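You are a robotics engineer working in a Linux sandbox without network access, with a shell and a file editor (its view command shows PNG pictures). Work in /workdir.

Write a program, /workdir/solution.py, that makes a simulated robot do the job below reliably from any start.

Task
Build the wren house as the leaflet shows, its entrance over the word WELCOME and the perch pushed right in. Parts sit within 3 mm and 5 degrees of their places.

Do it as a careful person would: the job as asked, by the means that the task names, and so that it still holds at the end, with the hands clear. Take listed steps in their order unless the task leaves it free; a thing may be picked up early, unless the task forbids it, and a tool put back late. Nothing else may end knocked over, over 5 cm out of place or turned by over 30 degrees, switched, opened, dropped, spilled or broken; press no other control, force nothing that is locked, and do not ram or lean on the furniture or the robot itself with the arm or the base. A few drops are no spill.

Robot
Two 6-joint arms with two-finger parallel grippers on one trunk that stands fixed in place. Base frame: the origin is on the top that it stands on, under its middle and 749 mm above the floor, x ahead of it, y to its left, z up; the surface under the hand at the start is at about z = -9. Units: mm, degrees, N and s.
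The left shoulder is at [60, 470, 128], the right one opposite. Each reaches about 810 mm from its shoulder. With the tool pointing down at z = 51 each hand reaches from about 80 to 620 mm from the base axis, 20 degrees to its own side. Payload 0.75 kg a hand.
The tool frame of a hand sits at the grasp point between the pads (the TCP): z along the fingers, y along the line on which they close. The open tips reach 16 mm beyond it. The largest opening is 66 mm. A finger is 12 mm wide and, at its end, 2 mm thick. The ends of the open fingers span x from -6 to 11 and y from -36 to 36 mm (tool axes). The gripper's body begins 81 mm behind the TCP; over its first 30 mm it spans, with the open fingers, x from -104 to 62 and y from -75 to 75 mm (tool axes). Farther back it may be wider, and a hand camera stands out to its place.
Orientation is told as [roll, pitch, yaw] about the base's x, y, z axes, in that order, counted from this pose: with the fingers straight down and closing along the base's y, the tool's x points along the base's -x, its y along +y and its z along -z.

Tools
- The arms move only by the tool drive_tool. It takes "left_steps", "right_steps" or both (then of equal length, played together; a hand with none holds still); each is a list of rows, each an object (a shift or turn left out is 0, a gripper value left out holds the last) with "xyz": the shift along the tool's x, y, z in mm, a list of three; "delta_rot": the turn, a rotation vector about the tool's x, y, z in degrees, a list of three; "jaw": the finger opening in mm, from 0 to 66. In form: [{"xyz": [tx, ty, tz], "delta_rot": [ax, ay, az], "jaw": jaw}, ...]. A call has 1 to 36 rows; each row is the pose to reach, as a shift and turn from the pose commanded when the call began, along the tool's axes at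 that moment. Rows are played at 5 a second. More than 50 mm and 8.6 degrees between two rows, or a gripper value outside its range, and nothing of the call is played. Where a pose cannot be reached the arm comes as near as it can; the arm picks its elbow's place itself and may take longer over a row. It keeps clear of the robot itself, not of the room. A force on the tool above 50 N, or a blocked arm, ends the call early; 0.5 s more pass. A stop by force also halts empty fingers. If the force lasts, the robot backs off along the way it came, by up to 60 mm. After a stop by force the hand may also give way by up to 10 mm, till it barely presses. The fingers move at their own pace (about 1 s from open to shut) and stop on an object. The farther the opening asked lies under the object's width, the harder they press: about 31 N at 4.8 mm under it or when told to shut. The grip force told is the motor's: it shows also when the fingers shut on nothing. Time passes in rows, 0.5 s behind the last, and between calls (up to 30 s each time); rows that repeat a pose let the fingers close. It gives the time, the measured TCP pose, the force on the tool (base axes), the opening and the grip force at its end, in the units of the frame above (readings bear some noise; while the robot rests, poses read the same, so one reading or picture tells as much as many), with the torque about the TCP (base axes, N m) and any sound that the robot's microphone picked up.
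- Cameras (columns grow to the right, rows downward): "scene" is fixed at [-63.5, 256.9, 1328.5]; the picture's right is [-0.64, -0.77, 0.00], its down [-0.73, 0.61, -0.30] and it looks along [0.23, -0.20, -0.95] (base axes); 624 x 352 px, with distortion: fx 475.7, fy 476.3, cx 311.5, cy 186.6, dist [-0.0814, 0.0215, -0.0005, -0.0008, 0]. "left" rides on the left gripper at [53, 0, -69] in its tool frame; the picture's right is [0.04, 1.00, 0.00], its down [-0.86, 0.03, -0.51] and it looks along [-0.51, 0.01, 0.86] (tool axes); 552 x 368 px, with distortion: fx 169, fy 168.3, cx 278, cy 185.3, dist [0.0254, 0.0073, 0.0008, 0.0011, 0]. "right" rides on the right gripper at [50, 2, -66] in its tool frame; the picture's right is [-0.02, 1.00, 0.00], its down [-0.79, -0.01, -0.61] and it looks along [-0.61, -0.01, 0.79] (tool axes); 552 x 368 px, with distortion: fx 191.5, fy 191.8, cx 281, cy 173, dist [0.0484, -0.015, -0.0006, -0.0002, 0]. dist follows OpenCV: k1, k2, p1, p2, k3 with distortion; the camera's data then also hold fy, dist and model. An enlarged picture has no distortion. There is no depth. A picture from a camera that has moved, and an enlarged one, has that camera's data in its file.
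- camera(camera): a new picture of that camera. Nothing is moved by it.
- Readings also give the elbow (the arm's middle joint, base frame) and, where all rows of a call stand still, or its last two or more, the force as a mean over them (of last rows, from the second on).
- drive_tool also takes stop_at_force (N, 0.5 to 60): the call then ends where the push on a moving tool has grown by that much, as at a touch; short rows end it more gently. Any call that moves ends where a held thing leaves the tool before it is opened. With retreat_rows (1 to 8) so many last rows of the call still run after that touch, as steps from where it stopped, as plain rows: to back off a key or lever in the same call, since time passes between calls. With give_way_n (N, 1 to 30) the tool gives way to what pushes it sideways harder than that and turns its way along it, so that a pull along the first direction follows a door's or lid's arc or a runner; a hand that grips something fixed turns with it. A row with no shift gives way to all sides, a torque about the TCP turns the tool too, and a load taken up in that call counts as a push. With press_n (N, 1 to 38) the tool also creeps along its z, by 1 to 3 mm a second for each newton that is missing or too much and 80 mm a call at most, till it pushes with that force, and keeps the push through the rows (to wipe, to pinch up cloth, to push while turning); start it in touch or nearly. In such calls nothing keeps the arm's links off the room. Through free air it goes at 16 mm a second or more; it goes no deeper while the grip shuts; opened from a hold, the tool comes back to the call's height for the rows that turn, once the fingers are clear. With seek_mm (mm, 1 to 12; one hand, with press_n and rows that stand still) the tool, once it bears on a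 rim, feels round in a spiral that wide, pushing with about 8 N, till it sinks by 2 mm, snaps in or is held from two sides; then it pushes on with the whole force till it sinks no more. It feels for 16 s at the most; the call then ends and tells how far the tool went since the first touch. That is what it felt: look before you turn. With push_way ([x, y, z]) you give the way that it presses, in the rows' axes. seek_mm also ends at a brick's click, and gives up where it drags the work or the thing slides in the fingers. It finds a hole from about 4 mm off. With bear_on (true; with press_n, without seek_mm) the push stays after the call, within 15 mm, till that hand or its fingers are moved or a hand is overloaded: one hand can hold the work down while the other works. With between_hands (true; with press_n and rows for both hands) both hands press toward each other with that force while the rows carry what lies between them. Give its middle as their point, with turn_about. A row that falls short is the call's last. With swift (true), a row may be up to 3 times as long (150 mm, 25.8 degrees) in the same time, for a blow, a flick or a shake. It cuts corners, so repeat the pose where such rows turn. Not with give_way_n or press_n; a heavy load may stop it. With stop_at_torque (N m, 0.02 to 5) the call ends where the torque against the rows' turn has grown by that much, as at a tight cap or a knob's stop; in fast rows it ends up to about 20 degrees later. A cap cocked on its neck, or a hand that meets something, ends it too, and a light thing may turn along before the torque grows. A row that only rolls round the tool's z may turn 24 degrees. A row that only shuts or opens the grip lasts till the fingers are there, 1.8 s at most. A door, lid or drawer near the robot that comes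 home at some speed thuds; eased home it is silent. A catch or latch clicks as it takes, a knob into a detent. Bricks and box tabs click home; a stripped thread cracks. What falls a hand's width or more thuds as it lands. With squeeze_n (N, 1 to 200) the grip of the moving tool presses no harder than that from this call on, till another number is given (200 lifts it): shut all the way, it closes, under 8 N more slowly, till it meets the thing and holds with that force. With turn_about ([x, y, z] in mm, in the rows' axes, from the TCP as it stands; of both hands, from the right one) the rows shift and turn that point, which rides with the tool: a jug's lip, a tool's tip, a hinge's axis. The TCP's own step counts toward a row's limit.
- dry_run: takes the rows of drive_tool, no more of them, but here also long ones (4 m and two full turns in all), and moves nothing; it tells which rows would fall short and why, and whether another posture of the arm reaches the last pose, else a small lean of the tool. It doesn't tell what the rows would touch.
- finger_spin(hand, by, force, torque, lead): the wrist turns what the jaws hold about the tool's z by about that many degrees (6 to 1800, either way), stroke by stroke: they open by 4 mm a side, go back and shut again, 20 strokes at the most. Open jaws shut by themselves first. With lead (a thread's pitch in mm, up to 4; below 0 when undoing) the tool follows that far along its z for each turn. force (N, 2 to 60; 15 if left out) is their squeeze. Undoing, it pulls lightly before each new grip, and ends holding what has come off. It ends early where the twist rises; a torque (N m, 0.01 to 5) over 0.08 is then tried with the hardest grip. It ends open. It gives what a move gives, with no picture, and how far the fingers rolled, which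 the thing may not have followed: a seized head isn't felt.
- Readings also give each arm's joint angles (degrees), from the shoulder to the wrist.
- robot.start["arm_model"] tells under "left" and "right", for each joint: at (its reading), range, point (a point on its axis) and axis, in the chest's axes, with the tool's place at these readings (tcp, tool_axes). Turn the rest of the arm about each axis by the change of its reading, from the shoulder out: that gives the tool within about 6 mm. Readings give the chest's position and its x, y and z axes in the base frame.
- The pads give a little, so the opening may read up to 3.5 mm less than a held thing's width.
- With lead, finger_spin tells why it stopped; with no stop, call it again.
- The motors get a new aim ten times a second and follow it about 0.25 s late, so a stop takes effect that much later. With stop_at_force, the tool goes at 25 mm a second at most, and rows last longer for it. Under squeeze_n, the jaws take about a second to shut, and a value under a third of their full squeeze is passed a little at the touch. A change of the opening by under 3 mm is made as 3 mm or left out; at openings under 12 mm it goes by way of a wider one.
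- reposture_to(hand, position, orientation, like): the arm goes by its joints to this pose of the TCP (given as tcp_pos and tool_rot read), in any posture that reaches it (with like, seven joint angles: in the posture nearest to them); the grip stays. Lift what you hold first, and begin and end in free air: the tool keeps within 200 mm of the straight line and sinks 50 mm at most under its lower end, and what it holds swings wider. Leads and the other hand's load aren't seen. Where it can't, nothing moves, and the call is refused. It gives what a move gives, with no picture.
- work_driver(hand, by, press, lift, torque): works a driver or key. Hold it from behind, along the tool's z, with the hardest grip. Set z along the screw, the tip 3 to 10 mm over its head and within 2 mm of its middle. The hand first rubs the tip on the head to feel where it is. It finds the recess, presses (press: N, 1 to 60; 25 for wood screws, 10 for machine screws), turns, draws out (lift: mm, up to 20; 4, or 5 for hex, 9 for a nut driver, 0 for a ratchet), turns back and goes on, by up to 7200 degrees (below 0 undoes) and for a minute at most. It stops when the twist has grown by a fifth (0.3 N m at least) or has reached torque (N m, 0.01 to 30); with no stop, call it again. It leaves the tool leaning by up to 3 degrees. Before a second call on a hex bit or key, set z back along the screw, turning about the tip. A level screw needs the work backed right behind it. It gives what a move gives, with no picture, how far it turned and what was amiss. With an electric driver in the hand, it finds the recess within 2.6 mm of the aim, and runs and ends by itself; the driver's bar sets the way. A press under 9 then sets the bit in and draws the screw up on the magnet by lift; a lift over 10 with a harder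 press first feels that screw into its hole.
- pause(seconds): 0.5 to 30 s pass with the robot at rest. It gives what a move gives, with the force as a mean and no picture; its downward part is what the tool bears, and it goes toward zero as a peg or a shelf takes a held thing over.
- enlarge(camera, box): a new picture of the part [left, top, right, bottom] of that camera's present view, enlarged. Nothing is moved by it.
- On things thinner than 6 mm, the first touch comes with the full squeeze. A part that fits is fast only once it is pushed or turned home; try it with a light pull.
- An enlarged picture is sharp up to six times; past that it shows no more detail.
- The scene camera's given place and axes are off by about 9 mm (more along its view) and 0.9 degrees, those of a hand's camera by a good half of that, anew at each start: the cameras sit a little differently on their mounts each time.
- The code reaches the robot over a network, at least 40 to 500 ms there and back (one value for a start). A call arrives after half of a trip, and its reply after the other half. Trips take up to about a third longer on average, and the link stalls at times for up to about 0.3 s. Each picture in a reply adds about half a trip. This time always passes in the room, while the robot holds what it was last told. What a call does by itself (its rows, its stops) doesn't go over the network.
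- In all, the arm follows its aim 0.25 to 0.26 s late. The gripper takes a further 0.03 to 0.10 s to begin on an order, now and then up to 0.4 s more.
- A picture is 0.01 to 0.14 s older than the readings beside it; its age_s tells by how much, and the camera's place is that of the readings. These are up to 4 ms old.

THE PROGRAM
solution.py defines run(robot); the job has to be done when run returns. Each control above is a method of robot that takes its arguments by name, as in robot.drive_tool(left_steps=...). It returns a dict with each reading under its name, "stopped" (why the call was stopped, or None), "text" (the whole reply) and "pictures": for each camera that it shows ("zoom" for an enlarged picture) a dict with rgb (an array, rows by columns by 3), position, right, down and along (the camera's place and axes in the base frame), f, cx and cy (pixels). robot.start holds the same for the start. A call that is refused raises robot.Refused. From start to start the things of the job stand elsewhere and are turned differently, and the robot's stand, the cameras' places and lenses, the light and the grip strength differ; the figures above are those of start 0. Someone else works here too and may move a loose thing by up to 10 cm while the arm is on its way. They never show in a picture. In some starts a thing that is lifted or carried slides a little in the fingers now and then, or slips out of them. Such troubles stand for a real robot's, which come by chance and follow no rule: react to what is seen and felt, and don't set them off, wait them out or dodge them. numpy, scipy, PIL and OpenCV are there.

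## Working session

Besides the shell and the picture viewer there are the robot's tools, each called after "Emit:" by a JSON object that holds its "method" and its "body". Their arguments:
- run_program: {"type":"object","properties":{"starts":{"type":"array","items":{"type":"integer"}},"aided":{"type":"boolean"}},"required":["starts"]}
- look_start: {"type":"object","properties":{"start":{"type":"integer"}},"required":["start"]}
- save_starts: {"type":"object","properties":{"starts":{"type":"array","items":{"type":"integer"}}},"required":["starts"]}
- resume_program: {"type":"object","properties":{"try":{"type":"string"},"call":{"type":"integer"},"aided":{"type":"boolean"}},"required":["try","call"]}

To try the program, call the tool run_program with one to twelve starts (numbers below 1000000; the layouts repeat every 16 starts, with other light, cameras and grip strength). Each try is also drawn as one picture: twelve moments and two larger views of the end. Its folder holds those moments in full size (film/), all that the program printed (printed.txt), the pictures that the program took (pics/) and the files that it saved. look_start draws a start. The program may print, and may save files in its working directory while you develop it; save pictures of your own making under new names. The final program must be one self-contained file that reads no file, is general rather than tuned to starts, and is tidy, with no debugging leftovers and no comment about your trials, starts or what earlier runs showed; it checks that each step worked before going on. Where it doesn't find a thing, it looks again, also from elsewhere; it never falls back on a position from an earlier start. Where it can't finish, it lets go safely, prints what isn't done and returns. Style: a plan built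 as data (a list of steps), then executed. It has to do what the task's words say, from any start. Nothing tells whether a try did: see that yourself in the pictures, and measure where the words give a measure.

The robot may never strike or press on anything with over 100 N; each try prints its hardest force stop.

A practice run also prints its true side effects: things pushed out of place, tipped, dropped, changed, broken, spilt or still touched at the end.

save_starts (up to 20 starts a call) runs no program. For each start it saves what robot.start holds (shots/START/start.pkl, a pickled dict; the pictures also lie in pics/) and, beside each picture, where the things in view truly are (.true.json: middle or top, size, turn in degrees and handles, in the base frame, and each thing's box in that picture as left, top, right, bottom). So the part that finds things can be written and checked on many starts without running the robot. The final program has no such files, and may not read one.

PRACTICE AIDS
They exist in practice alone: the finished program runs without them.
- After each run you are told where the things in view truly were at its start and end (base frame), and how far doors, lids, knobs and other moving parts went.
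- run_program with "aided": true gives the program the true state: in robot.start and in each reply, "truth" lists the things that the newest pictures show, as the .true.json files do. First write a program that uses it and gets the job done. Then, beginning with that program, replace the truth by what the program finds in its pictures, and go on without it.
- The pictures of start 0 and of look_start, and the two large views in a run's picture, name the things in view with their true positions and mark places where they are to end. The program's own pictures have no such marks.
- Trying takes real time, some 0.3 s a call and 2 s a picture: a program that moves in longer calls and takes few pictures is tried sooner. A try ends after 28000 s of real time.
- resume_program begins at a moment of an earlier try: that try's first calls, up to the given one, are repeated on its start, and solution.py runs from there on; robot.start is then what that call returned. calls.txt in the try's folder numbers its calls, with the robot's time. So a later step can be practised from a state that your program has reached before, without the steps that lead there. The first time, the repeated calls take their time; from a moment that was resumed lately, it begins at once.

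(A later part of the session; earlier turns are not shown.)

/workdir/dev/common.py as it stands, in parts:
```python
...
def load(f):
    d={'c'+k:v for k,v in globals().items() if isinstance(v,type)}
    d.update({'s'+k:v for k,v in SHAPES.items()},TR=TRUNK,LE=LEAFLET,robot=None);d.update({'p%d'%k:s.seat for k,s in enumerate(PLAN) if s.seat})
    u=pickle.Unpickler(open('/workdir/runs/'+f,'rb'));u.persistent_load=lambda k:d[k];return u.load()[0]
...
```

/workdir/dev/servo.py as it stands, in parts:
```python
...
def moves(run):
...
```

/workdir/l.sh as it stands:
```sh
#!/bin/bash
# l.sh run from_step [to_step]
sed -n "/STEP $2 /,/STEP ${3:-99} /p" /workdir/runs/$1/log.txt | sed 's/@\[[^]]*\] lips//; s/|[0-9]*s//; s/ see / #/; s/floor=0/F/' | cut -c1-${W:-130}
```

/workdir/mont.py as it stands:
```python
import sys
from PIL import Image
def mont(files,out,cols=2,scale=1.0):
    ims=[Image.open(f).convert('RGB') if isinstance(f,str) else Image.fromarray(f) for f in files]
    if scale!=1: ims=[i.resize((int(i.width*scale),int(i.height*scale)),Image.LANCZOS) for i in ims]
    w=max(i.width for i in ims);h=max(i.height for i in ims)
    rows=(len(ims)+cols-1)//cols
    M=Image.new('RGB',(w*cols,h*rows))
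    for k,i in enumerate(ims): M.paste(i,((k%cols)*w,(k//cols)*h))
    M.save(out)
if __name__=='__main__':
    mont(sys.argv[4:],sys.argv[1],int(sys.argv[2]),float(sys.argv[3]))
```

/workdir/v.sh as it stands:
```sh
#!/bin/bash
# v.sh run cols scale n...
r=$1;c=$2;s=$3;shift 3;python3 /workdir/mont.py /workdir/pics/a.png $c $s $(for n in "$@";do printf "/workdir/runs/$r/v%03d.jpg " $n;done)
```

View /workdir/pics/a.png

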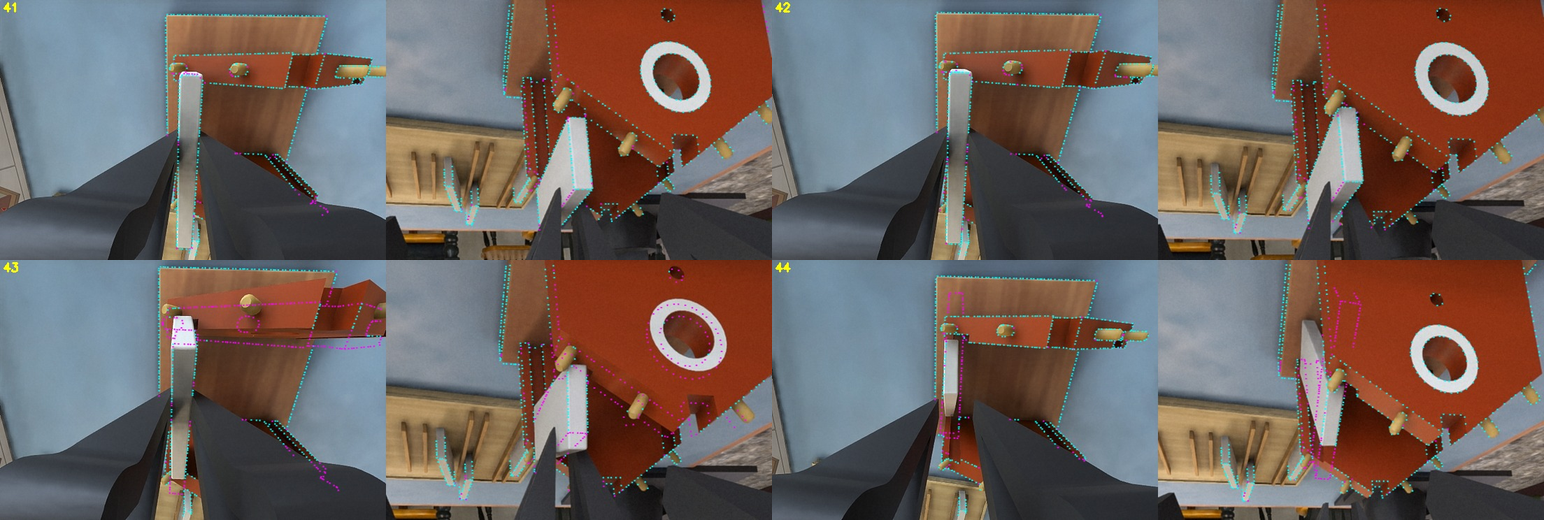

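```bash
cd /workdir && cat dev/common.py dev/ed.py; cat > dev/calls.py <<'E'
import pickle,sys,numpy as np
np.set_printoptions(suppress=True,precision=1,linewidth=200)
f=open(f'/workdir/runs/{sys.argv[1]}/rec.pkl','rb');pickle.load(f);a,b=int(sys.argv[2]),int(sys.argv[3]);k=int(sys.argv[4]) if len(sys.argv)>4 else 0
while k<b:
    try: name,kw,r=pickle.load(f)
    except EOFError: break
    k+=1
    if k<a or name in('enlarge','camera'): continue
    side=kw.get('hand') or ('left' if 'left_steps' in kw else 'right')
    what=np.array(kw['position']) if name=='reposture_to' else f"{len(kw[side+'_steps'])}rows {np.array(kw[side+'_steps'][-1]['xyz'])}"
    print(k,round(r['t'],1),side[0],name[:3],what,'->',np.array(r[side+'_tcp_pos']),np.array(r[side+'_tool_rot']),'F',np.array(r[side+'_force']).round(),r[side+'_gripper_width'])
E
python3 dev/calls.py 023_start4 298 339; ./v.sh 023_start4 1 1.2 43
```

```text
import os
os.environ['OPENBLAS_NUM_THREADS']='1'
import pickle,glob,sys,json,time,types
sys.path.insert(0,'/workdir')
for _f in sorted(glob.glob('/workdir/src/*.py')): exec(compile(open(_f).read(),_f,'exec'))
np.set_printoptions(suppress=True,linewidth=200,precision=2)
cv2.setNumThreads(1)
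def tile(ims,out,cols,scale=1):
    h=max(i.shape[0] for i in ims);w=max(i.shape[1] for i in ims);rows=-(-len(ims)//cols);M=np.zeros((rows*h,cols*w,3),np.uint8)
    for k,i in enumerate(ims):
        if i.ndim==2:i=i[...,None]
        M[k//cols*h:k//cols*h+i.shape[0],k%cols*w:k%cols*w+i.shape[1]]=i
    if scale!=1:M=cv2.resize(M,None,fx=scale,fy=scale,interpolation=cv2.INTER_AREA if scale<1 else cv2.INTER_CUBIC)
    cv2.imwrite('/workdir/pics/'+out+'.png',M[...,::-1])
def fakerobot(n): return types.SimpleNamespace(start=pickle.load(open(f'/workdir/shots/{n}/start.pkl','rb')))
KIND={'wren house floor':'floor','entrance gable':'entrance gable','plain gable':'plain gable','side board':'board','roof slat':'slat','ridge beam':'beam','chimney pot':'pot','perch':'perch'}
def truth_parts(n):
    from lay import things
    ts=things(n%16);d={t['name']:np.array(t['size']) for t in ts}
    s=(d['wren house floor'][:2].sum()+d['roof slat'][1]+d['ridge beam'][0])/660;out=[]
    for t in ts:
        k=KIND.get(t['name'])
        if not k: continue
        R=rot(z=t['yaw'])
        if k=='perch': R=R@rot(x=-90)
        out.append((k,pose(np.array(t['centre'])-R@SHAPES[k].middle*s,R)))
    return out,s
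def survey_pics(w,n,cols=(4,5),run='012'):
    L=pickle.load(open(f'/workdir/runs/{run}_start{n}/survey.pkl','rb'))
    for h in w.hands: h.arm.q=h.arm.ik(hand_pose((290,500*h.arm.sign,230),(0,0,0)))
    return [[Picture(l[c],*(w.hands if l[0]=='left' else w.hands[::-1])) for c in cols] for l in L]
def overlay(w,pic,z=1):
    im=cv2.resize(pic.rgb,None,fx=z,fy=z,interpolation=cv2.INTER_CUBIC)
    for o in w.outlines([pic],w.parts):
        o.search(4)
        for u,h in zip(o.uv,o.hits()): cv2.circle(im,tuple(np.round(((u+.5)*z-.5)*16).astype(int)),14,(0,255,255) if h>.5 else (255,0,255),-1,cv2.LINE_AA,4)
    return im
def _set(s,d):
    s.__dict__.update(d);s.rgb=cv2.imdecode(s.__dict__.pop('png'),1);s.smooth=cv2.GaussianBlur(s.rgb.astype(np.float32),(0,0),0.8)
Picture.__setstate__=_set
def load(f):
    d={'c'+k:v for k,v in globals().items() if isinstance(v,type)}
    d.update({'s'+k:v for k,v in SHAPES.items()},TR=TRUNK,LE=LEAFLET,robot=None);d.update({'p%d'%k:s.seat for k,s in enumerate(PLAN) if s.seat})
    u=pickle.Unpickler(open('/workdir/runs/'+f,'rb'));u.persistent_load=lambda k:d[k];return u.load()[0]
def seeing(run,n):
    "builder,pictures,args,kwargs,seat"
    return load(f'{run}/s{n:03d}.pkl')
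import glob
def sub(old,new,count=1,files=None):
    hits=[f for f in (files or sorted(glob.glob('/workdir/src/*.py'))) if old in open(f).read()]
    n=sum(open(f).read().count(old) for f in hits)
    assert n==count or (count==0 and n),(n,hits,old[:80])
    for f in hits:
        s=open(f).read();open(f,'w').write(s.replace(old,new))
def between(a,b,new,files=None):
    "replace from a (inclusive) up to b (exclusive)"
    hits=[f for f in (files or sorted(glob.glob('/workdir/src/*.py'))) if a in open(f).read()]
    assert len(hits)==1,(hits,a)
    s=open(hits[0]).read();assert s.count(a)==1,a
    i=s.index(a);j=s.index(b,i+len(a)) if b else len(s)
    open(hits[0],'w').write(s[:i]+new+s[j:])
HOOK=['/workdir/dev/hook.py']
298 345.6 l dri 5rows [ 0.1  0.8 11.3] -> [308.5  -1.7 146.3] [ 0.  11.5 91.8] F [ 2. -4.  4.] 8.0
301 347.1 l rep [314.9  -1.1 167.9] -> [312.4   0.3 159.2] [ 0.  11.3 91.8] F [-8. 13. -5.] 8.0
302 347.9 l rep [308.8  -4.4 150.9] -> [309.4  -3.5 147.8] [-0.2 11.7 91.6] F [ 1. -2.  4.] 8.0
303 348.7 l rep [314.6   0.  164.8] -> [312.5   1.2 153.5] [ 0.2 11.  91.8] F [-7.  9. -4.] 8.0
304 349.6 l rep [308.4  -3.3 147.8] -> [308.9  -2.  141.6] [-0.1 11.4 91.6] F [ 2. -4.  4.] 8.0
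305 350.4 l rep [314.8  -0.5 167.9] -> [312.    0.6 157.1] [ 0.1 11.1 91.8] F [-8. 12. -4.] 8.0
306 351.3 l rep [308.7  -3.9 150.9] -> [309.4  -2.6 146.5] [-0.1 11.6 91.6] F [ 1. -3.  4.] 8.0
307 352.1 l rep [314.7  -0.4 166.5] -> [312.2   1.  155.3] [ 0.2 11.  91.8] F [-7. 11. -4.] 8.0
308 353.0 l rep [308.5  -3.7 149.5] -> [309.2  -3.  144.7] [-0.2 11.6 91.6] F [ 1. -2.  5.] 8.0
309 353.8 l rep [314.6   0.  166.5] -> [312.3   1.9 153.4] [ 0.2 10.9 91.8] F [-6.  9. -4.] 8.0
310 354.7 l rep [308.4  -3.3 149.5] -> [309.5  -2.4 144.3] [-0.1 11.5 91.6] F [ 2. -3.  3.] 8.0
313 356.1 l rep [313.9  -0.5 167.3] -> [311.    0.2 156.1] [ 0.2 11.  91.7] F [-7. 10. -3.] 8.0
314 357.0 l rep [307.7  -3.8 150.3] -> [308.7  -2.5 144.3] [-0.1 11.5 91.6] F [ 3. -4.  3.] 8.0
315 357.9 l rep [314.2  -0.6 167.6] -> [311.7   0.5 156.9] [ 0.1 11.1 91.8] F [-7. 12. -4.] 8.0
316 358.7 l rep [308.   -4.  150.6] -> [309.2  -2.7 145.4] [-0.1 11.5 91.6] F [ 2. -4.  4.] 8.0
319 360.2 l rep [314.   -1.  167.4] -> [311.3   0.7 155.7] [ 0.2 11.  91.8] F [-7. 11. -4.] 8.0
320 361.0 l rep [307.8  -4.3 150.4] -> [308.2  -3.4 145.4] [-0.1 11.6 91.6] F [ 2. -3.  4.] 8.0
321 361.9 l rep [314.9  -0.4 166.8] -> [312.4   1.6 155. ] [ 0.2 10.9 91.8] F [-6. 10. -5.] 8.0
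322 362.7 l rep [308.7  -3.7 149.8] -> [309.4  -2.4 144.5] [-0.1 11.5 91.6] F [ 3. -3.  4.] 8.0
323 363.6 l rep [314.7  -0.7 167. ] -> [312.2   1.2 155.5] [ 0.2 11.  91.8] F [-6. 11. -4.] 8.0
324 364.4 l rep [308.5  -4.  150. ] -> [308.7  -3.  145. ] [-0.1 11.6 91.6] F [ 2. -3.  3.] 8.0
327 365.9 l rep [308.5  -4.3 142.1] -> [309.   -3.1 138.8] [-0.2 11.7 91.7] F [ 0. -1.  5.] 8.0
328 366.6 l rep [308.6  -4.1 140.1] -> [309.4  -3.6 137.8] [-0.3 11.9 91.7] F [ 1. -2.  6.] 8.0
331 368.1 l rep [306.6  -3.6 132.3] -> [309.9  -3.8 131.3] [-0.4 12.2 91.9] F [ 6. -7. 10.] 8.0
332 368.9 l rep [304.3  -2.5 131.1] -> [309.7  -1.7 125.8] [-0.2 11.9 92.4] F [  8. -11.   9.] 8.0
335 370.5 l dri 2rows [ 2.3 -6.5 -7. ] -> [309.8  -1.3 125.5] [-0.3 11.8 92.4] F [-0.  1. -0.] 8.0
336 371.9 l dri 3rows [0. 0. 0.] -> [309.4  -1.5 125.5] [-0.2 11.9 92.5] F [ 2. -3.  0.] 16.0
337 374.1 l dri 8rows [ 10.7  -0.2 -49.3] -> [309.3  -1.1 166.5] [-0.2 11.9 92.4] F [ 0. -1. -6.] 16.0
```

View /workdir/pics/a.png

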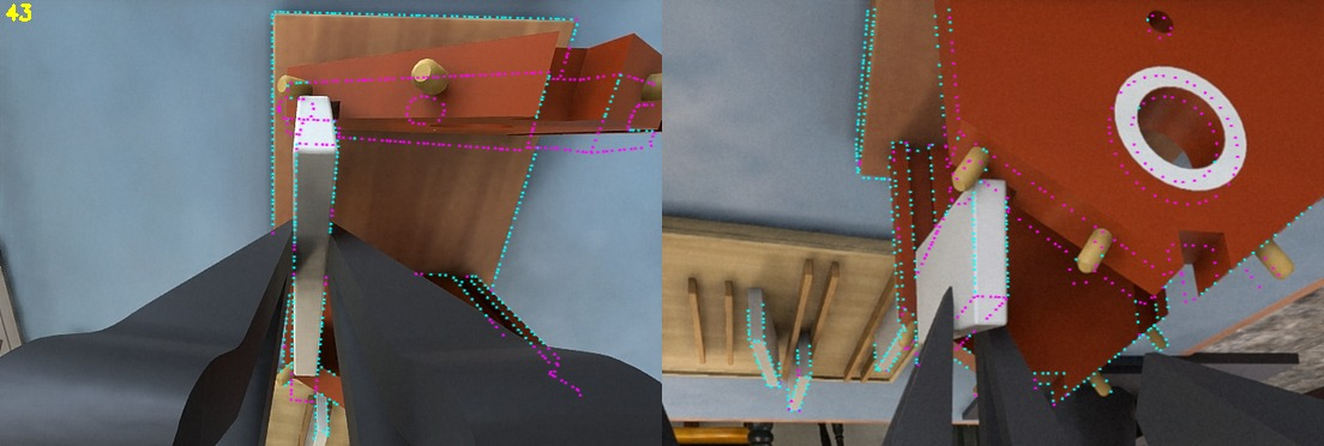

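```bash
cd /workdir && W=105 ./l.sh 023_start0 4 8 | grep -v "@" | sed 's/ ang.*//; s/board=//'; for s in 11 1; do echo == $s;  W=105 ./l.sh 023_start$s 4 9 | grep -v "@" | sed 's/ ang.*//; s/board=//'; done
```

```text
242 STEP 4 first lower side board real 351 cpu 45
242 grasp left 6.0 jaw 30 tip [ 9.1  0.  28.2] z [ 0.2  0.  -1. ] q [ -59.   33.   75.   -9.   64. -149.]
259 grip 8.8
267 #33 F.88 0.78  [-0.7 0.8 115.3] [-0.7 1. 115.5]
270 #34 F.93 0.77  [-0.6 -0.2 104.8] [-0.6 -0.1 104.7]
284 #35 F.90 0.75  [0.3 0.8 99.7] [0.3 1.1 98.9]
288 #36 F.89 0.76  [-0.6 0.7 97.7] [-0.6 1.1 96.8]
298 #37 F.91 0.74  [0.1 0.4 98.6] [0.1 0.6 97.9]
304 #38 F.92 0.75  [-0.1 0.4 99.3] [-0.1 0.6 98.5]
308 #39 F.94 0.76  [-0.5 0. 89.3] [-0.5 0.4 88.6]
312 #40 F.95 0.77  [-0.5 -0.1 81.6] [-0.5 0. 80.9]
315 #41 F.84 0.84  [0.5 -0.5 7.9] [0.5 -0.3 7.7]
320 #42 F.87 0.84  [-0.1 0.2 -0.4] [-0.1 -0.2 -1.5]
320 STEP 5 second lower side board real 449 cpu 52
320 grasp left 6.2 jaw 30 tip [18.1  0.  28.2] z [ 0.  0. -1.] q [-73.  34.  73.  -4.  74.  15.]
331 grip 8.8
339 #46 F.75 0.76  [0.4 -0.1 115.3] [0.4 1. 114.7]
342 #47 F.81 0.73  [0.3 2.4 102.9] [0.3 2. 103.1]
350 #48 F.80 0.74  [0. 0.8 98.6] [0. 0.8 98.8]
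353 #49 F.79 0.72  [1.7 1.1 87.9] [1.6 1.2 92. ]
357 #50 F.77 0.75  [5. 0.6 76.2] [3.8 1.4 91.6]
357 enter False
360 #51 F.86 0.74  [2.3 1.2 103.1] [2.3 1.2 104.5]
366 #52 F.83 0.71  [0.3 0.9 99.9] [0.3 0.7 99.7]
374 #53 F.80 0.72  [-0.1 1.1 99.1] [-0.1 0.8 98.8]
378 #54 F.81 0.71  [-1.5 1.5 92.4] [-1.6 0.7 90.9]
382 #55 F.78 0.73  [-2.1 1.2 86.9] [-2.4 -0.3 79.2]
382 enter False
385 #56 F.78 0.71  [-0.4 1.5 104.4] [-0.4 1.9 103.9]
393 #57 F.83 0.71  [0.5 0.8 98.8] [0.5 0.3 98.8]
396 #58 F.80 0.75  [1.6 1. 89.4] [1.5 0.8 92.2]
400 #59 F.76 0.76  [4.2 0.7 77.4] [3.2 1.1 91.5]
400 enter False
403 #60 F.80 0.71  [2.7 0.7 103.7] [2.7 0.8 106.3]
415 #61 F.78 0.69  [0.1 1.7 98.7] [0.1 0.8 97.5]
421 #62 F.81 0.72  [-0.4 1. 100.1] [-0.4 1. 99. ]
425 #63 F.78 0.72  [-0.6 1.4 92.7] [-0.7 0.9 90.8]
427 urge 1
429 #64 F.80 0.71  [-3.3 1.2 87.8] [-3.3 1.2 86.7]
433 #65 F.75 0.75  [-1.7 0.1 81.5] [-1.7 -0.3 80.6]
436 #66 F.74 0.85  [0.6 0.3 7.4] [0.6 -0. 7. ]
441 #67 F.79 0.91  [0.6 -0.2 0.4] [0.6 -0.2 -0.2]
441 STEP 6 first upper side board real 601 cpu 64
441 grasp left 1.0 jaw 30 tip [ 0.   0.  28.2] z [ 0.  0. -1.] q [-72.  28.  74.  -4.  78.  16.]
454 grip 8.8
462 #71 F.84 0.74  [-0.7 0.2 78.2] [-0.7 1. 78. ]
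465 #72 F.84 0.71  [0.7 1.4 64. ] [0.7 1.2 63.7]
471 #73 F.85 0.70  [0.2 1.3 59.1] [0.2 0.7 58.8]
475 #74 F.83 0.72  [0.2 1.4 51.1] [0.2 0.6 50.5]
479 #75 F.79 0.77  [0.2 0.6 41.9] [0.2 0.2 41.2]
482 #76 F.79 0.75  [1.1 0.2 -0.5] [1.1 0.4 0.6]
487 #77 F.80 0.78  [-0.1 0. -0.6] [-0.1 0.3 0.3]
487 STEP 7 second upper side board real 657 cpu 71
487 grasp left 2.1 jaw 30 tip [ 0.   0.  28.2] z [-0.2  0.  -1. ] q [ -58.   30.   73.   -9.   70. -148.]
499 grip 8.8
507 #81 F.94 0.73  [-1.3 0.7 77.1] [-1.3 0.9 75.9]
510 #82 F.93 0.75  [-0.5 0.6 66.3] [-0.5 0.7 66. ]
518 #83 F.90 0.74  [0.3 0.7 58.7] [0.3 1. 59.3]
522 #84 F.90 0.76  [0.5 0.8 50.8] [0.5 1.6 52. ]
526 #85 F.86 0.77  [3.5 -0.5 31. ] [1.8 0.2 49.9]
526 enter False
529 #86 F.93 0.72  [1.1 0.7 63.7] [1.1 0.4 63.9]
541 #87 F.90 0.74  [-0.5 0.8 58.9] [-0.5 1. 57.9]
544 #88 F.88 0.75  [-1.1 1.3 51.8] [-1.2 0.9 48.1]
548 #89 F.87 0.74  [-4.8 1.2 51.2] [-6.5 0.7 32.6]
548 enter False
551 #90 F.93 0.72  [-0.4 0. 63.5] [-0.4 -0.8 62.8]
561 #91 F.91 0.72  [0.1 0.5 57.8] [0.1 0.8 58.2]
567 #92 F.92 0.73  [0.8 -0. 57.9] [0.8 0.4 58.4]
579 #93 F.91 0.72  [1. 0.2 58.2] [1. 0.1 58.8]
583 #94 F.92 0.73  [0.3 0.6 57.7] [0.3 0.7 58.4]
587 #95 F.91 0.74  [1.5 1.2 50.4] [1.5 1.8 51.9]
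591 #96 F.94 0.76  [2.5 -0.3 36.1] [2. 0.3 47.1]
591 enter False
594 #97 F.93 0.71  [1.4 1.7 63.2] [1.4 1.9 63.3]
602 #98 F.93 0.72  [-0.7 0.8 59.6] [-0.7 0.8 59. ]
606 #99 F.92 0.77  [-1. 0.8 58.8] [-1. 0.8 58.1]
610 #100 F.92 0.75  [-1. 1.4 51.6] [-1. 1.1 50.1]
614 #101 F.91 0.71  [-5.7 1.2 50.9] [-6.9 0.4 35.2]
614 enter False
617 #102 F.87 0.68  [-0.8 0.9 63.6] [-0.8 0. 62.2]
629 #103 F.92 0.72  [0.8 1.1 58.9] [0.8 1.1 59.4]
633 #104 F.86 0.74  [1.4 1.7 50.9] [1.4 2.1 52.1]
637 #105 F.87 0.74  [2.2 1.5 46.5] [2.1 2.9 51.4]
637 enter False
640 #106 F.88 0.71  [1.3 1. 63.6] [1.3 1.2 63.8]
652 #107 F.91 0.71  [-0.1 0. 58.9] [-0.1 -0.1 58.3]
658 #108 F.93 0.66  [-0.9 0.4 58.9] [-0.9 0.5 58.2]
662 #109 F.91 0.69  [-0.5 0.6 50.5] [-0.5 0.4 50.1]
665 #110 F.93 0.74  [-1.1 -0.5 41.8] [-1.1 -0.4 41.5]
668 #111 F.89 0.80  [0.3 0.3 -0.7] [0.3 0.6 0.5]
673 #112 F.91 0.88  [0.8 0.3 0. ] [0.8 0.3 0.5]
673 STEP 8 ridge beam real 884 cpu 89
== 11
278 STEP 4 first lower side board real 381 cpu 44
278 grasp left 6.0 jaw 30 tip [18.  0. 28.] z [ 0.  0. -1.] q [ -60.   33.   75.    1.   72. -156.]
290 grip 9.0
299 #35 F.96 0.91  [0.2 0.3 116.6] [0.2 -0. 117.2]
302 #36 F.96 0.92  [-0.3 1.2 102.9] [-0.3 1. 102.7]
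308 #37 F.96 0.93  [-0.3 0.4 98. ] [-0.3 0.6 96.8]
318 #38 F.96 0.92  [-0.5 0.5 97.9] [-0.5 0.6 97.1]
330 #39 F.96 0.92  [-0.6 0.9 97.2] [-0.6 1.1 96.6]
338 #40 F.96 0.93  [-0.5 0.9 97.6] [-0.5 1.1 97.1]
341 #41 F.96 0.92  [-0.3 0.3 90.1] [-0.3 0.7 89.7]
344 #42 F.96 0.91  [-0.3 -0.1 82.6] [-0.3 0.3 82.1]
347 #43 F.91 0.86  [-0.7 -0.2 8. ] [-0.7 -0.4 7. ]
352 #44 F.95 0.93  [0.3 -0. 0.1] [0.3 -0.1 -1.8]
352 STEP 5 second lower side board real 479 cpu 51
352 grasp left 5.9 jaw 30 tip [ 9.   0.  28.1] z [ 0.2  0.  -1. ] q [-74.  34.  73.   4.  82.  10.]
364 grip 9.0
372 #48 F.91 0.74  [0.5 -0.8 115.9] [0.5 -0.4 115.9]
375 #49 F.91 0.75  [0.2 0.6 104.3] [0.2 1. 104.6]
385 #50 F.91 0.76  [-0. 1.2 99. ] [-0. 1.1 99. ]
399 #51 F.92 0.76  [-0.2 0.5 99.1] [-0.2 0.4 98.9]
409 #52 F.93 0.77  [0. 0.8 98.1] [0. 0.7 98. ]
413 #53 F.93 0.77  [0.3 0.9 97.6] [0.3 0.8 97.6]
416 #54 F.93 0.78  [0.7 1.1 89.5] [0.7 0.8 89.6]
420 #55 F.94 0.78  [0.7 -0.3 83.4] [0.7 -0.4 82.9]
423 #56 F.69 0.84  [-0.8 -0.4 7. ] [-0.8 -0.5 7.5]
428 #57 F.79 0.81  [-0.3 -0.1 -0.1] [-0.3 0.4 -0.4]
428 STEP 6 first upper side board real 569 cpu 58
428 grasp left 1.0 jaw 30 tip [ 0.  0. 28.] z [ 0.  0. -1.] q [-73.  26.  78.   1.  76.  11.]
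439 grip 9.0
447 #61 F.82 0.72  [0.7 -0.3 75.2] [0.7 -0.2 75.6]
450 #62 F.86 0.68  [0.9 1.2 62. ] [0.9 1.2 62. ]
460 #63 F.85 0.70  [-0.4 0.2 58.3] [-0.4 0.4 57.4]
468 #64 F.86 0.69  [-0.3 1.1 58.9] [-0.3 1.2 58.2]
474 #65 F.88 0.69  [-0.5 1.2 58.7] [-0.5 1.3 58. ]
484 #66 F.88 0.71  [-0.5 0.7 59.3] [-0.5 0.7 58.4]
487 #67 F.87 0.68  [0.5 1. 49.2] [0.5 1.1 48.6]
491 #68 F.91 0.72  [-0.3 -0.4 45.3] [-0.3 -0.5 43.9]
493 urge 1
495 #69 F.91 0.71  [-2.7 -0.1 38.3] [-2.7 -0. 39.1]
498 #70 F.90 0.80  [-0.4 0.9 -0.4] [-0.4 1.3 0.8]
503 #71 F.94 0.86  [-0. 0.3 -0.5] [-0. 0.8 0.2]
503 STEP 7 second upper side board real 653 cpu 66
503 grasp left 1.9 jaw 30 tip [ 0.  0. 28.] z [ 0.  0. -1.] q [-61.  35.  62.   1.  82.  23.]
516 grip 9.0
524 #75 F.85 0.84  [-1.2 1. 74.9] [-1.2 1.1 74.2]
527 #76 F.78 0.85  [-0.8 1.2 63.5] [-0.8 1.3 63. ]
533 #77 F.81 0.86  [0.7 0.9 57.9] [0.7 0.9 57.7]
543 #78 F.81 0.84  [0.5 1.4 58.1] [0.5 1.3 58.1]
557 #79 F.85 0.85  [0.5 0.8 58.3] [0.5 0.7 58.2]
567 #80 F.81 0.86  [0.5 1.3 58.5] [0.5 1.2 58.5]
570 #81 F.84 0.81  [-0.1 0.9 47.8] [-0.1 0.8 47.2]
573 #82 F.90 0.75  [-0.5 -1. 41.5] [-0.5 -0.7 41.1]
576 #83 F.78 0.79  [0.4 0.4 -0.2] [0.4 0.5 -0.1]
581 #84 F.84 0.78  [1.2 -0.3 0.1] [1.1 -0.2 0.6]
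581 STEP 8 ridge beam real 747 cpu 73
581 grasp right 2.2 jaw 34 tip [ 0.  0. 16.] z [ 0.2  0.  -1. ] q [ 67.  27.  66.   5.  75. -22.]
594 grip 13.0
601 #88 F.86 beam=0.94  [-3.3 -1.5 37.7] [-3.3 -0.9 37.7]
604 #89 F.83 beam=0.95  [-0.6 -0.7 18.7] [-0.6 -0.1 18.2]
618 #90 F.83 beam=0.93  [-0.3 0.2 16. ] [-0.3 0.3 14.7]
622 #91 F.81 beam=0.96  [-0.7 -0.4 4.8] [-0.7 -0. 3.9]
626 #92 F.81 beam=0.95  [0.1 -0.5 0.3] [0.1 -0.3 -0.2]
631 #93 F.83 beam=0.97  [-0. -0.5 0.1] [-0. -0.2 -0.3]
631 STEP 9 first lower roof slat real 812 cpu 77
== 1
262 STEP 4 first lower side board real 403 cpu 44
262 grasp left 5.3 jaw 30 tip [ 9.1  0.  28.5] z [ 0.2  0.  -1. ] q [ -60.   32.   77.   -5.   63. -150.]
275 grip 9.0
283 #34 F.95 0.77  [-0.6 0.2 117.3] [-0.6 -0.1 116.6]
286 #35 F.95 0.77  [0.4 1.4 105. ] [0.4 1.5 105.3]
292 #36 F.95 0.79  [0.2 1.3 100.2] [0.2 0.9 100.6]
295 #37 F.94 0.81  [-0.4 1.1 90.4] [-0.4 0.9 91. ]
299 #38 F.95 0.82  [-0. -0.1 83. ] [-0. -0. 83.7]
302 #39 F.91 0.89  [-0.2 -0.4 6.9] [-0.2 0.1 7.6]
307 #40 F.93 0.89  [0.1 0.2 -0.8] [0.1 -0.2 -1.1]
307 STEP 5 second lower side board real 477 cpu 50
307 grasp left 5.6 jaw 30 tip [ 9.1  0.  28.5] z [ 0.2  0.  -1. ] q [-74.  35.  72.   3.  84.  12.]
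319 grip 9.0
327 #44 F.89 0.92  [0. 0.1 116.7] [-0. 0.6 117.1]
330 #45 F.93 0.91  [1. 0.2 104.7] [1. 0.4 105.1]
340 #46 F.91 0.91  [0.6 1.1 99.5] [0.6 1.1 99.9]
344 #47 F.91 0.91  [0.3 0.7 99.9] [0.3 0.7 100.2]
348 #48 F.83 0.91  [0.7 1.3 92.8] [0.7 1.3 93.4]
352 #49 F.88 0.86  [9.3 -0.7 68.6] [7.4 -0.4 88. ]
352 enter False
355 #50 F.91 0.91  [1.2 0.9 103.8] [1.2 0.6 105.4]
363 #51 F.87 0.92  [-0.4 1.1 99.2] [-0.4 1. 99.2]
367 #52 F.85 0.93  [-0.8 1.7 93. ] [-0.8 1.2 92. ]
371 #53 F.90 0.92  [-0.5 0.1 85.3] [-0.5 -0.4 82.6]
374 #54 F.76 0.88  [0.7 0.1 7.4] [0.7 0.1 8.2]
379 #55 F.78 0.84  [0.4 -0.3 -1.7] [0.4 -0.2 0.7]
379 STEP 6 first upper side board real 580 cpu 58
379 grasp left 2.7 jaw 22 tip [ 0.   0.  28.4] z [ 0.  0. -1.] q [-73.  27.  77.   1.  77.  14.]
390 grip 9.0
399 #59 F.81 0.85  [1.3 -0.5 76.8] [1.3 0.2 77.3]
402 #60 F.80 0.86  [-0.2 0.5 67.2] [-0.2 0.5 67.1]
408 #61 F.78 0.85  [0.8 0.7 58.6] [0.8 0.4 58.8]
416 #62 F.80 0.80  [0.5 1. 57.7] [0.5 0.7 57.7]
420 #63 F.78 0.87  [0.3 1. 59.3] [0.3 0.8 59.3]
424 #64 F.81 0.88  [-0.1 1.1 51.3] [-0.1 0.7 50.9]
428 #65 F.79 0.90  [0.7 -0. 41.7] [0.7 -0.2 41. ]
431 #66 F.76 0.80  [0.4 -0.2 -0.1] [0.4 -0. 0.2]
436 #67 F.76 0.87  [0.3 -0.2 -0.1] [0.3 -0.2 -0. ]
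436 STEP 7 second upper side board real 650 cpu 65
436 grasp left 1.8 jaw 30 tip [ 0.   0.  28.4] z [ 0.  0. -1.] q [ -62.   35.   63.    1.   83. -154.]
447 grip 9.0
455 #71 F.94 0.81  [0. -0.3 75.2] [0. 0.3 75.1]
458 #72 F.93 0.80  [0.5 0.3 64. ] [0.5 0.1 63.9]
464 #73 F.93 0.81  [0.1 1.4 58.4] [0.1 0.9 58.2]
467 #74 F.94 0.82  [-0.8 0.9 50.3] [-0.8 0.5 50.2]
471 #75 F.93 0.82  [-0.6 -0.3 40.3] [-0.6 -0.3 40.1]
474 #76 F.90 0.82  [-0.3 0.5 -0.5] [-0.3 0.6 0.3]
479 #77 F.94 0.90  [-0. 0.1 -0.4] [-0. 0.2 0. ]
479 STEP 8 ridge beam real 711 cpu 70
479 grasp right 2.2 jaw 34 tip [ 0.   0.  16.3] z [-0.2  0.  -1. ] q [ 66.  26.  67.   3.  78. 154.]
490 grip 13.3
497 #81 F.00 beam=0.96  [-0.8 -0.8 32.5] [-0.8 0.6 32.5]
500 #82 F.00 beam=0.94  [0. 0.4 19.8] [0. 0.7 19.6]
512 #83 F.00 beam=0.93  [-0.1 0.3 15.2] [-0.1 -0. 13.8]
524 #84 F.00 beam=0.93  [-0.3 0.8 15.8] [-0.3 0.1 15.4]
530 #85 F.00 beam=0.93  [-0.6 0. 15.8] [-0.6 -0.4 12.9]
550 #86 F.00 beam=0.94  [-0.1 -0.3 15.5] [-0.1 0.6 15.9]
554 #87 F.00 beam=0.95  [0.7 -0.5 5.9] [0.3 0.6 15.2]
554 enter False
557 #88 F.00 beam=0.94  [3.3 -0.1 20.8] [3.3 0.1 20.8]
573 #89 F.00 beam=0.93  [-0.2 0.7 14.8] [-0.2 0. 13.9]
579 #90 F.00 beam=0.92  [0.5 0.4 15. ] [0.5 0.4 14.6]
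593 #91 F.00 beam=0.92  [0.1 0.2 15.5] [0.1 0.2 15. ]
597 #92 F.00 beam=0.91  [-0.4 -0.2 4.6] [-0.4 0. 4.3]
601 #93 F.00 beam=0.95  [0.1 -0.5 0.6] [0.1 -0.4 0.8]
606 #94 F.00 beam=0.96  [0.4 -0.3 -0.2] [0.4 -0.3 -0.1]
606 STEP 9 first lower roof slat real 901 cpu 79
```

```bash
cd /workdir && python3 dev/calls.py 023_start1 809 820; ./v.sh 023_start1 1 1 131 132 133
```

```text
809 1119.6 r rep [292.9   4.7 165.8] -> [295.    3.9 145.7] [ -37.3   16.7 -100.6] F [14. 16.  0.] 39.6
810 1120.6 r rep [291.8   4.9 164.5] -> [294.8   3.8 145.7] [ -37.2   16.9 -100.6] F [16. 16.  1.] 39.6
813 1123.6 r dri 4rows [-1.7  1.2  3.8] -> [292.9   3.7 144.5] [ -36.7   17.1 -100.2] F [11. 13.  1.] 39.6
816 1126.2 r dri 2rows [-0.7  3.2  2.6] -> [292.1   3.8 143.6] [ -36.5   17.  -100.1] F [ 2.  2. -0.] 39.6
817 1127.9 r dri 3rows [0. 0. 0.] -> [289.6   5.1 145.9] [ -36.8   17.1 -100.2] F [1. 1. 2.] 46.8
818 1130.2 r dri 7rows [ 14.2   1.6 -35. ] -> [314.5   3.3 171.7] [ -36.7   16.4 -100.1] F [-15. -16.  -9.] 48.2
```

View /workdir/pics/a.png

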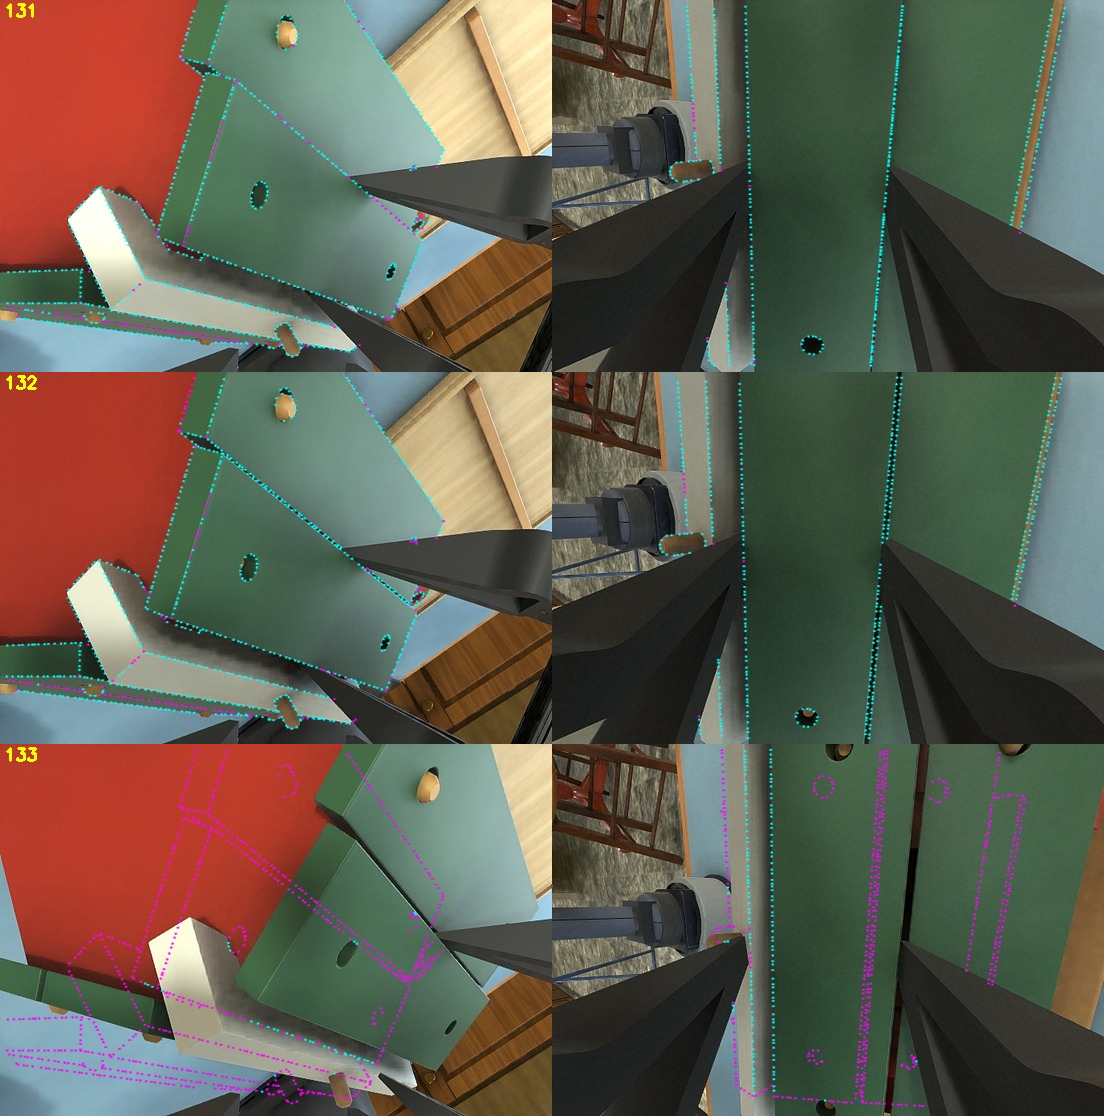

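```bash
cd /workdir
cat src/f_survey.py
```

```text
# ---------------------------------------------------------------- first survey

def plan_grid(step, z):
    """Points all over the work top at one height: rows along x, columns along y."""
    x, y = np.meshgrid(np.arange(60., 680., step), np.arange(-540., 540., step), indexing="ij")
    return np.stack([x, y, np.full_like(x, z)], -1)


def landmarks(picture):
    """Distinct spots of a picture, found as they look from above: places, turns, looks and rays."""
    step, camera = 1.1, picture.camera()
    grid = plan_grid(step, 10.)
    seen = apply(inv(camera), grid)
    uv = picture.project(seen)
    usable = picture.shows(seen, 6) & (picture.sample(picture.fingers(), uv) == 0)
    grey = np.log(picture.smooth + 40) @ np.float32([0.7, 0.5, -0.2])
    above = cv2.normalize(picture.sample(grey, uv), None, 0, 255, cv2.NORM_MINMAX, cv2.CV_8U)
    spots, looks = cv2.SIFT_create(1200, 4, 0.012, 8, 1.4, enable_precise_upscale=True).detectAndCompute(above, usable.astype(np.uint8))
    places = grid[0, 0] + step * np.array([(s.pt[1], s.pt[0], 0) for s in spots]).reshape(-1, 3)
    return places, np.array([s.angle for s in spots]), looks, unit(apply(inv(camera), places))


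def shared_rays(first, second):
    (places1, turns1, looks1, rays1), (places2, turns2, looks2, rays2) = first, second
    if min(len(places1), len(places2)) < 10:
        return rays1[:0], rays2[:0]
    unlike = 1 - unit(np.sqrt(looks1)) @ unit(np.sqrt(looks2)).T
    unlike[(cdist(places1, places2) > 110) | (abs(wrap(turns1[:, None] - turns2)) > 30)] = 0.2
    best, two = unlike.argmin(1), np.partition(unlike, 1, 1)
    sure = (two[:, 0] < 0.6 * two[:, 1]) & (two[:, 0] < 0.07) & (unlike.argmin(0)[best] == np.arange(len(best)))
    return rays1[sure], rays2[best[sure]]


def calibrate(belief, pictures):
    """Corrects joint readings and camera mounts so that the rays to the same spots meet."""
    marks = [landmarks(picture) for picture in pictures]
    pairs = [(i, j, *shared_rays(marks[i], marks[j])) for i, j in combinations(range(len(pictures)), 2)]
    pairs = [pair for pair in pairs if len(pair[2]) >= 5]
    prior = belief.mean.copy()
    for tolerance in np.geomspace(0.1, 0.003, 16):
        cameras = [picture.camera() for picture in pictures]
        motions = [picture.hand.camera_motions(picture.q) for picture in pictures]
        for picture, motion in zip(pictures, motions):
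            motion[:, picture.hand.play] = 0
        H, g, agreed = np.zeros_like(belief.cov), np.zeros_like(prior), 0
        for i, j, rays1, rays2 in pairs:
            d1, d2 = rays1 @ cameras[i][:3, :3].T, rays2 @ cameras[j][:3, :3].T
            m1, m2 = np.cross(cameras[i][:3, 3], d1), np.cross(cameras[j][:3, 3], d2)
            baseline = cameras[j][:3, 3] - cameras[i][:3, 3]
            lever = np.linalg.norm(np.c_[np.cross(baseline, d1), np.cross(baseline, d2)], axis=1) + 5
            miss = (d1 * m2 + d2 * m1).sum(1) / lever
            J = np.c_[np.cross(d1, d2), np.cross(d1, m2) + np.cross(m1, d2)] / lever[:, None] @ (motions[i] - motions[j])
            weight = 1 / (1 + (miss / tolerance) ** 2) ** 2 / 0.004 ** 2 / (1 + len(miss) / 15)
            H, g, agreed = H + (J.T * weight) @ J, g - J.T @ (weight * miss), agreed + (abs(miss) < tolerance).sum()
        belief.step(prior, H, g)
    belief.cov = belief.posterior(H / 3)
    return agreed


def colour_cast(pictures):
    """The shift of hue under which a camera's view of the work top looks most like the known paints."""
    grid, hues = plan_grid(22., 5.)[2:20], []
    for picture in pictures:
        seen = apply(inv(picture.camera()), grid)
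        uv = picture.project(seen)
        usable = picture.shows(seen) & (picture.sample(picture.fingers(), uv) == 0) & (np.linalg.norm(seen, axis=-1) < 420)
        hues.append(hue(picture.sample(picture.smooth, uv))[usable])
    casts = np.array(list(product(np.arange(-0.12, 0.121, 0.02), repeat=2)))
    return max(casts, key=lambda cast: np.log(paint_odds(np.vstack(hues) - cast)[:, (WOOD, TABLE)].sum(1) + 0.05).mean() - 25 * cast @ cast)


class Chart:
    """Level slices through the room that tell how much each spot looks like a paint, from all sides."""

    STEP = 2.5

    def __init__(self, pictures):
        self.pictures, self.slices = pictures, {}
        self.images = [(p.likeness(p.smooth, slice(TABLE + 1)), p.fingers()) for p in pictures]

    def blot(self, solid):
        """Leaves out of the chart what a known thing covers."""
        self.slices = {}
        for picture, (_, covered) in zip(self.pictures, self.images):
            seen = apply(inv(picture.camera()), solid.outward(solid.shape.hull))
            if picture.shows(seen).any():
                cv2.fillConvexPoly(covered, cv2.convexHull(picture.project(seen).astype(np.int32)), 1)

    def slice(self, z):
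        """Paint shares at one height, and the weight of the views behind them."""
        z = 6 * round(z / 6)
        if z not in self.slices:
            grid = plan_grid(self.STEP, z).astype(np.float32)
            shares, total = 0., 0.
            for picture, (image, covered) in zip(self.pictures, self.images):
                seen = cv2.transform(grid, inv(picture.camera())[:3])
                uv, distance = picture.project(seen), np.linalg.norm(seen, axis=-1)
                weight = np.minimum(picture.f[0] / distance, 1) * ((picture.frame[2, 3] - z) / distance) ** 2
                weight = (weight * picture.shows(seen) * (picture.sample(covered, uv) == 0)).astype(np.float32)
                shares, total = shares + picture.sample(image, uv) * weight[..., None], total + weight
            self.slices[z] = shares / (total[..., None] + 0.05), total
        return self.slices[z]

    def contrast(self, paint, z, half, M, side):
        """How much more of a paint there is in a rectangle than round it, for each cell of a turned grid."""
        cells = np.maximum(np.rint(half / self.STEP - 0.8), 1).astype(int)
        beside = np.rint((half * 1.06 + 5) / self.STEP).astype(int)
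        turned = cv2.warpAffine(self.slice(z)[0][..., paint] ** 2, M[::-1][:, (1, 0, 2)], (side, side),
                                flags=cv2.WARP_INVERSE_MAP | cv2.INTER_LINEAR)
        ends, flanks = cv2.blur(turned, (2 * cells[1] + 1, 3)), cv2.blur(turned, (3, 2 * cells[0] + 1))
        around = [np.roll(band, k * beside[axis], axis) for axis, band in enumerate((ends, flanks)) for k in (-1, 1)]
        return cv2.blur(turned, 2 * cells[::-1] + 1) - 0.5 * np.max(around, 0) - 0.1 * sum(around)

    def guesses(self, shape, rest, scale, supports, count):
        """The likeliest poses of a shape that lies turned by rest on one of the heights."""
        points = shape.points[shape.paints == shape.paint] @ rest.T * scale
        foot = np.r_[(points.min(0) + points.max(0))[:2] / 2, points[:, 2].min()]
        points = points - foot
        top, half = points[:, 2].max(), points.max(0)[:2]
        levels = [(z, abs(points[points[:, 2] > z]).max(0)[:2]) for z in ([top - 4] if top < 80 else top * np.r_[0.62, 0.76, 0.88])]
        grid, found = plan_grid(self.STEP, 0), []
        side, (di, dj) = int(np.hypot(*grid.shape[:2])), (half / self.STEP + 2).astype(int)
        for support, angle in product(supports, np.arange(0, 180, 4 if half.max() > 15 else 45)):
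            R = rot(z=angle)
            M = np.c_[R[:2, :2], np.array(grid.shape[:2]) / 2 - R[:2, :2] @ (side / 2, side / 2)]
            score = sum(self.contrast(shape.paint, support + z, section, M, side) for z, section in levels) / len(levels)
            for _ in range(count):
                i, j = np.unravel_index(score.argmax(), score.shape)
                found.append((score[i, j], pose((*(grid[0, 0, :2] + self.STEP * M @ (i, j, 1)), support), R)))
                score[max(i - di, 0):i + di, max(j - dj, 0):j + dj] = 0
        kept = []
        for score, T in sorted(found, key=lambda f: -f[0]):
            if score > 0.1 and len(kept) < count and all((abs(apply(inv(K), T[:3, 3])[:2]) > 0.6 * half + 5).any() for _, K in kept):
                kept.append((score, T))
        return [(score, T @ pose(-foot, rest)) for score, T in kept]


def best_views(pictures, solid, count=6):
    def worth(picture):
        seen = apply(inv(picture.camera()), solid.outward(solid.shape.points[::97]))
        free = picture.shows(seen) & (picture.sample(picture.fingers(), picture.project(seen)) == 0)
        return free.mean() * picture.f[0] / np.linalg.norm(seen, axis=1).mean()

    return sorted(pictures, key=worth)[-count:]


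def backing(world, pictures, part, counts=None):
    """The share of a part's edge points (of those that count) that the pictures bear out."""
    hits = [np.zeros(20)]
    for outline in world.outlines(pictures, [part]):
        outline.search(3)
        hits.append(outline.hits(2.)[counts(outline.points) if counts else slice(None)])
    return np.concatenate(hits).mean()


def tell_apart(world, pictures, part, kinds):
    """Picks among a part's look-alikes, and the ways round that they can lie; tells by what margin."""
    solid, trials = part.solid(), []
    options = [(kind, pose(solid.middle, rot(z=angle)) @ pose(-solid.middle) @ solid.T) for kind in kinds for angle in (0, 180)]
    edges = [cKDTree(apply(T, SHAPES[kind].points * solid.scale)) for kind, T in options]

    def telling(points):
        return np.max([tree.query(part.solid().outward(points))[0] for tree in edges], 0) > 1.2

    for part.kind, T in options:
        part.put(None, T, RESTING / 3)
        trials.append(backing(world, pictures, part, telling))
    part.kind, T = options[np.argmax(trials)]
    part.put(None, T, RESTING / 3, pose(solid.middle))
    return np.diff(sorted(trials))[-1]


def find(world, chart, kind, count, rests, heights):
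    """Up to count poses at which a part of this kind shows and no known part lies."""
    probe, found = world.probe, []
    probe.kind = kind
    others = [part.solid() for part in world.parts]
    for rest in rests:
        for score, T in chart.guesses(probe.shape, rest, world.scale(), world.table + np.array(heights), 2 * count + 4):
            size = world.belief.mean[world.size]
            probe.put(None, T, RESTING, pose(apply(T, probe.shape.middle)))
            if not any(probe.solid().overlaps(other) for other in others):
                views = best_views(chart.pictures, probe.solid())
                world.align(views, probe)
                found.append((0.7 * backing(world, views, probe).mean() + 0.4 * score, probe.solid()))
            world.belief.mean[world.size] = size
    kept = []
    for share, solid in sorted(found, key=lambda f: -f[0]):
        if share > 0.45 and len(kept) < count and not any(solid.overlaps(other) for other in others + kept):
            kept.append(solid)
    return kept


# Kind, its look-alikes, how many there are, how it lies in the rack and how high over the work top that may be.
STOCK = [("slat", ["slat"], 4, [rot()], (10, 16, 22)),
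         ("floor", ["floor"], 1, [rot()], (-6, 0, 6)),
         ("plain gable", ["plain gable", "entrance gable"], 2, [rot()], (1, 8)),
         ("beam", ["beam"], 1, [rot()], (1, 8)),
         ("board", ["board"], 4, [rot()], (1, 8)),
         ("pot", ["pot"], 1, [rot()], (1, 8)),
         ("perch", ["perch"], 1, [rot(x=90), rot(x=-90)], (1, 8))]


def take_stock(world, pictures):
    chart = Chart(pictures)
    for kind, alikes, count, rests, heights in STOCK:
        missing = count - sum(part.kind in alikes for part in world.parts)
        solids = find(world, chart, kind, missing, rests, heights) if missing else []
        if solids and not world.parts:
            world.belief.mean[world.size] = 100 * (np.median([solid.scale for solid in solids]) - 1)
            world.table = np.median([solid.outward(solid.shape.hull)[:, 2].min() for solid in solids]) - np.median(heights)
        for solid in solids:
            part = Part(world, kind)
            part.put(None, solid.T, RESTING)
            world.parts.append(part)
            chart.blot(solid)
    world.see(pictures)
    for _, alikes, *_ in STOCK:
        for part in world.parts:
            if part.kind in alikes and part.kind in ("floor", "perch", "plain gable", "entrance gable"):
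                tell_apart(world, best_views(pictures, part.solid(), 8), part, alikes)
    world.see(pictures)


def find_again(world, pictures, part, rests, heights):
    world.parts.remove(part)
    chart = Chart(pictures)
    for known in world.parts:
        chart.blot(known.solid())
    solids = find(world, chart, part.kind, 1, rests, heights)
    world.parts.append(part)
    if solids:
        part.put(None, solids[0].T, RESTING, pose(solids[0].middle))
        world.see(pictures)
        if part.kind in ("floor", "perch", "plain gable", "entrance gable"):
            tell_apart(world, best_views(pictures, part.solid(), 8), part, [part.kind])
            world.see(pictures)
    return bool(solids)


def free_ground(chart, floor, table):
    """For each cell of the chart, how far it is from anything but the work top and the house's floor."""
    grid = plan_grid(chart.STEP, table + 10)
    free = (chart.slice(table + 10)[0][..., WOOD] < 0.45) & (chart.slice(table + 10)[0][..., TABLE] > 0.25)
    free |= floor.gaps(grid.reshape(-1, 3), 12).reshape(free.shape) < 10
    free = cv2.morphologyEx(free.astype(np.uint8), cv2.MORPH_CLOSE, np.ones((3, 3)))
    return chart.STEP * (cv2.distanceTransform(free, cv2.DIST_L2, 5) - cv2.distanceTransform(1 - free, cv2.DIST_L2, 5))


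def leaflet(chart, floor, table):
    """The leaflet, found by the line behind the house's floor at which white begins."""
    grid = plan_grid(chart.STEP, table)
    white = cv2.blur(np.ascontiguousarray(chart.slice(table)[0][..., WHITE]), (31, 11))
    rise = (np.roll(white, -6, 0) - np.roll(white, 6, 0)) * (grid[..., 0] > floor[0] + 60)
    columns = [abs(grid[0, :, 1] - floor[1] - y).argmin() for y in (-60, 60)]
    a, b = (grid[rise[:, j].argmax(), j] for j in columns)
    angle = np.clip(np.degrees((a[0] - b[0]) / 120), -12, 12)
    return [Solid(LEAFLET, pose((a + b) / 2, rot(z=angle)))] if rise[:, columns].max(0).min() > 0.25 else []
```

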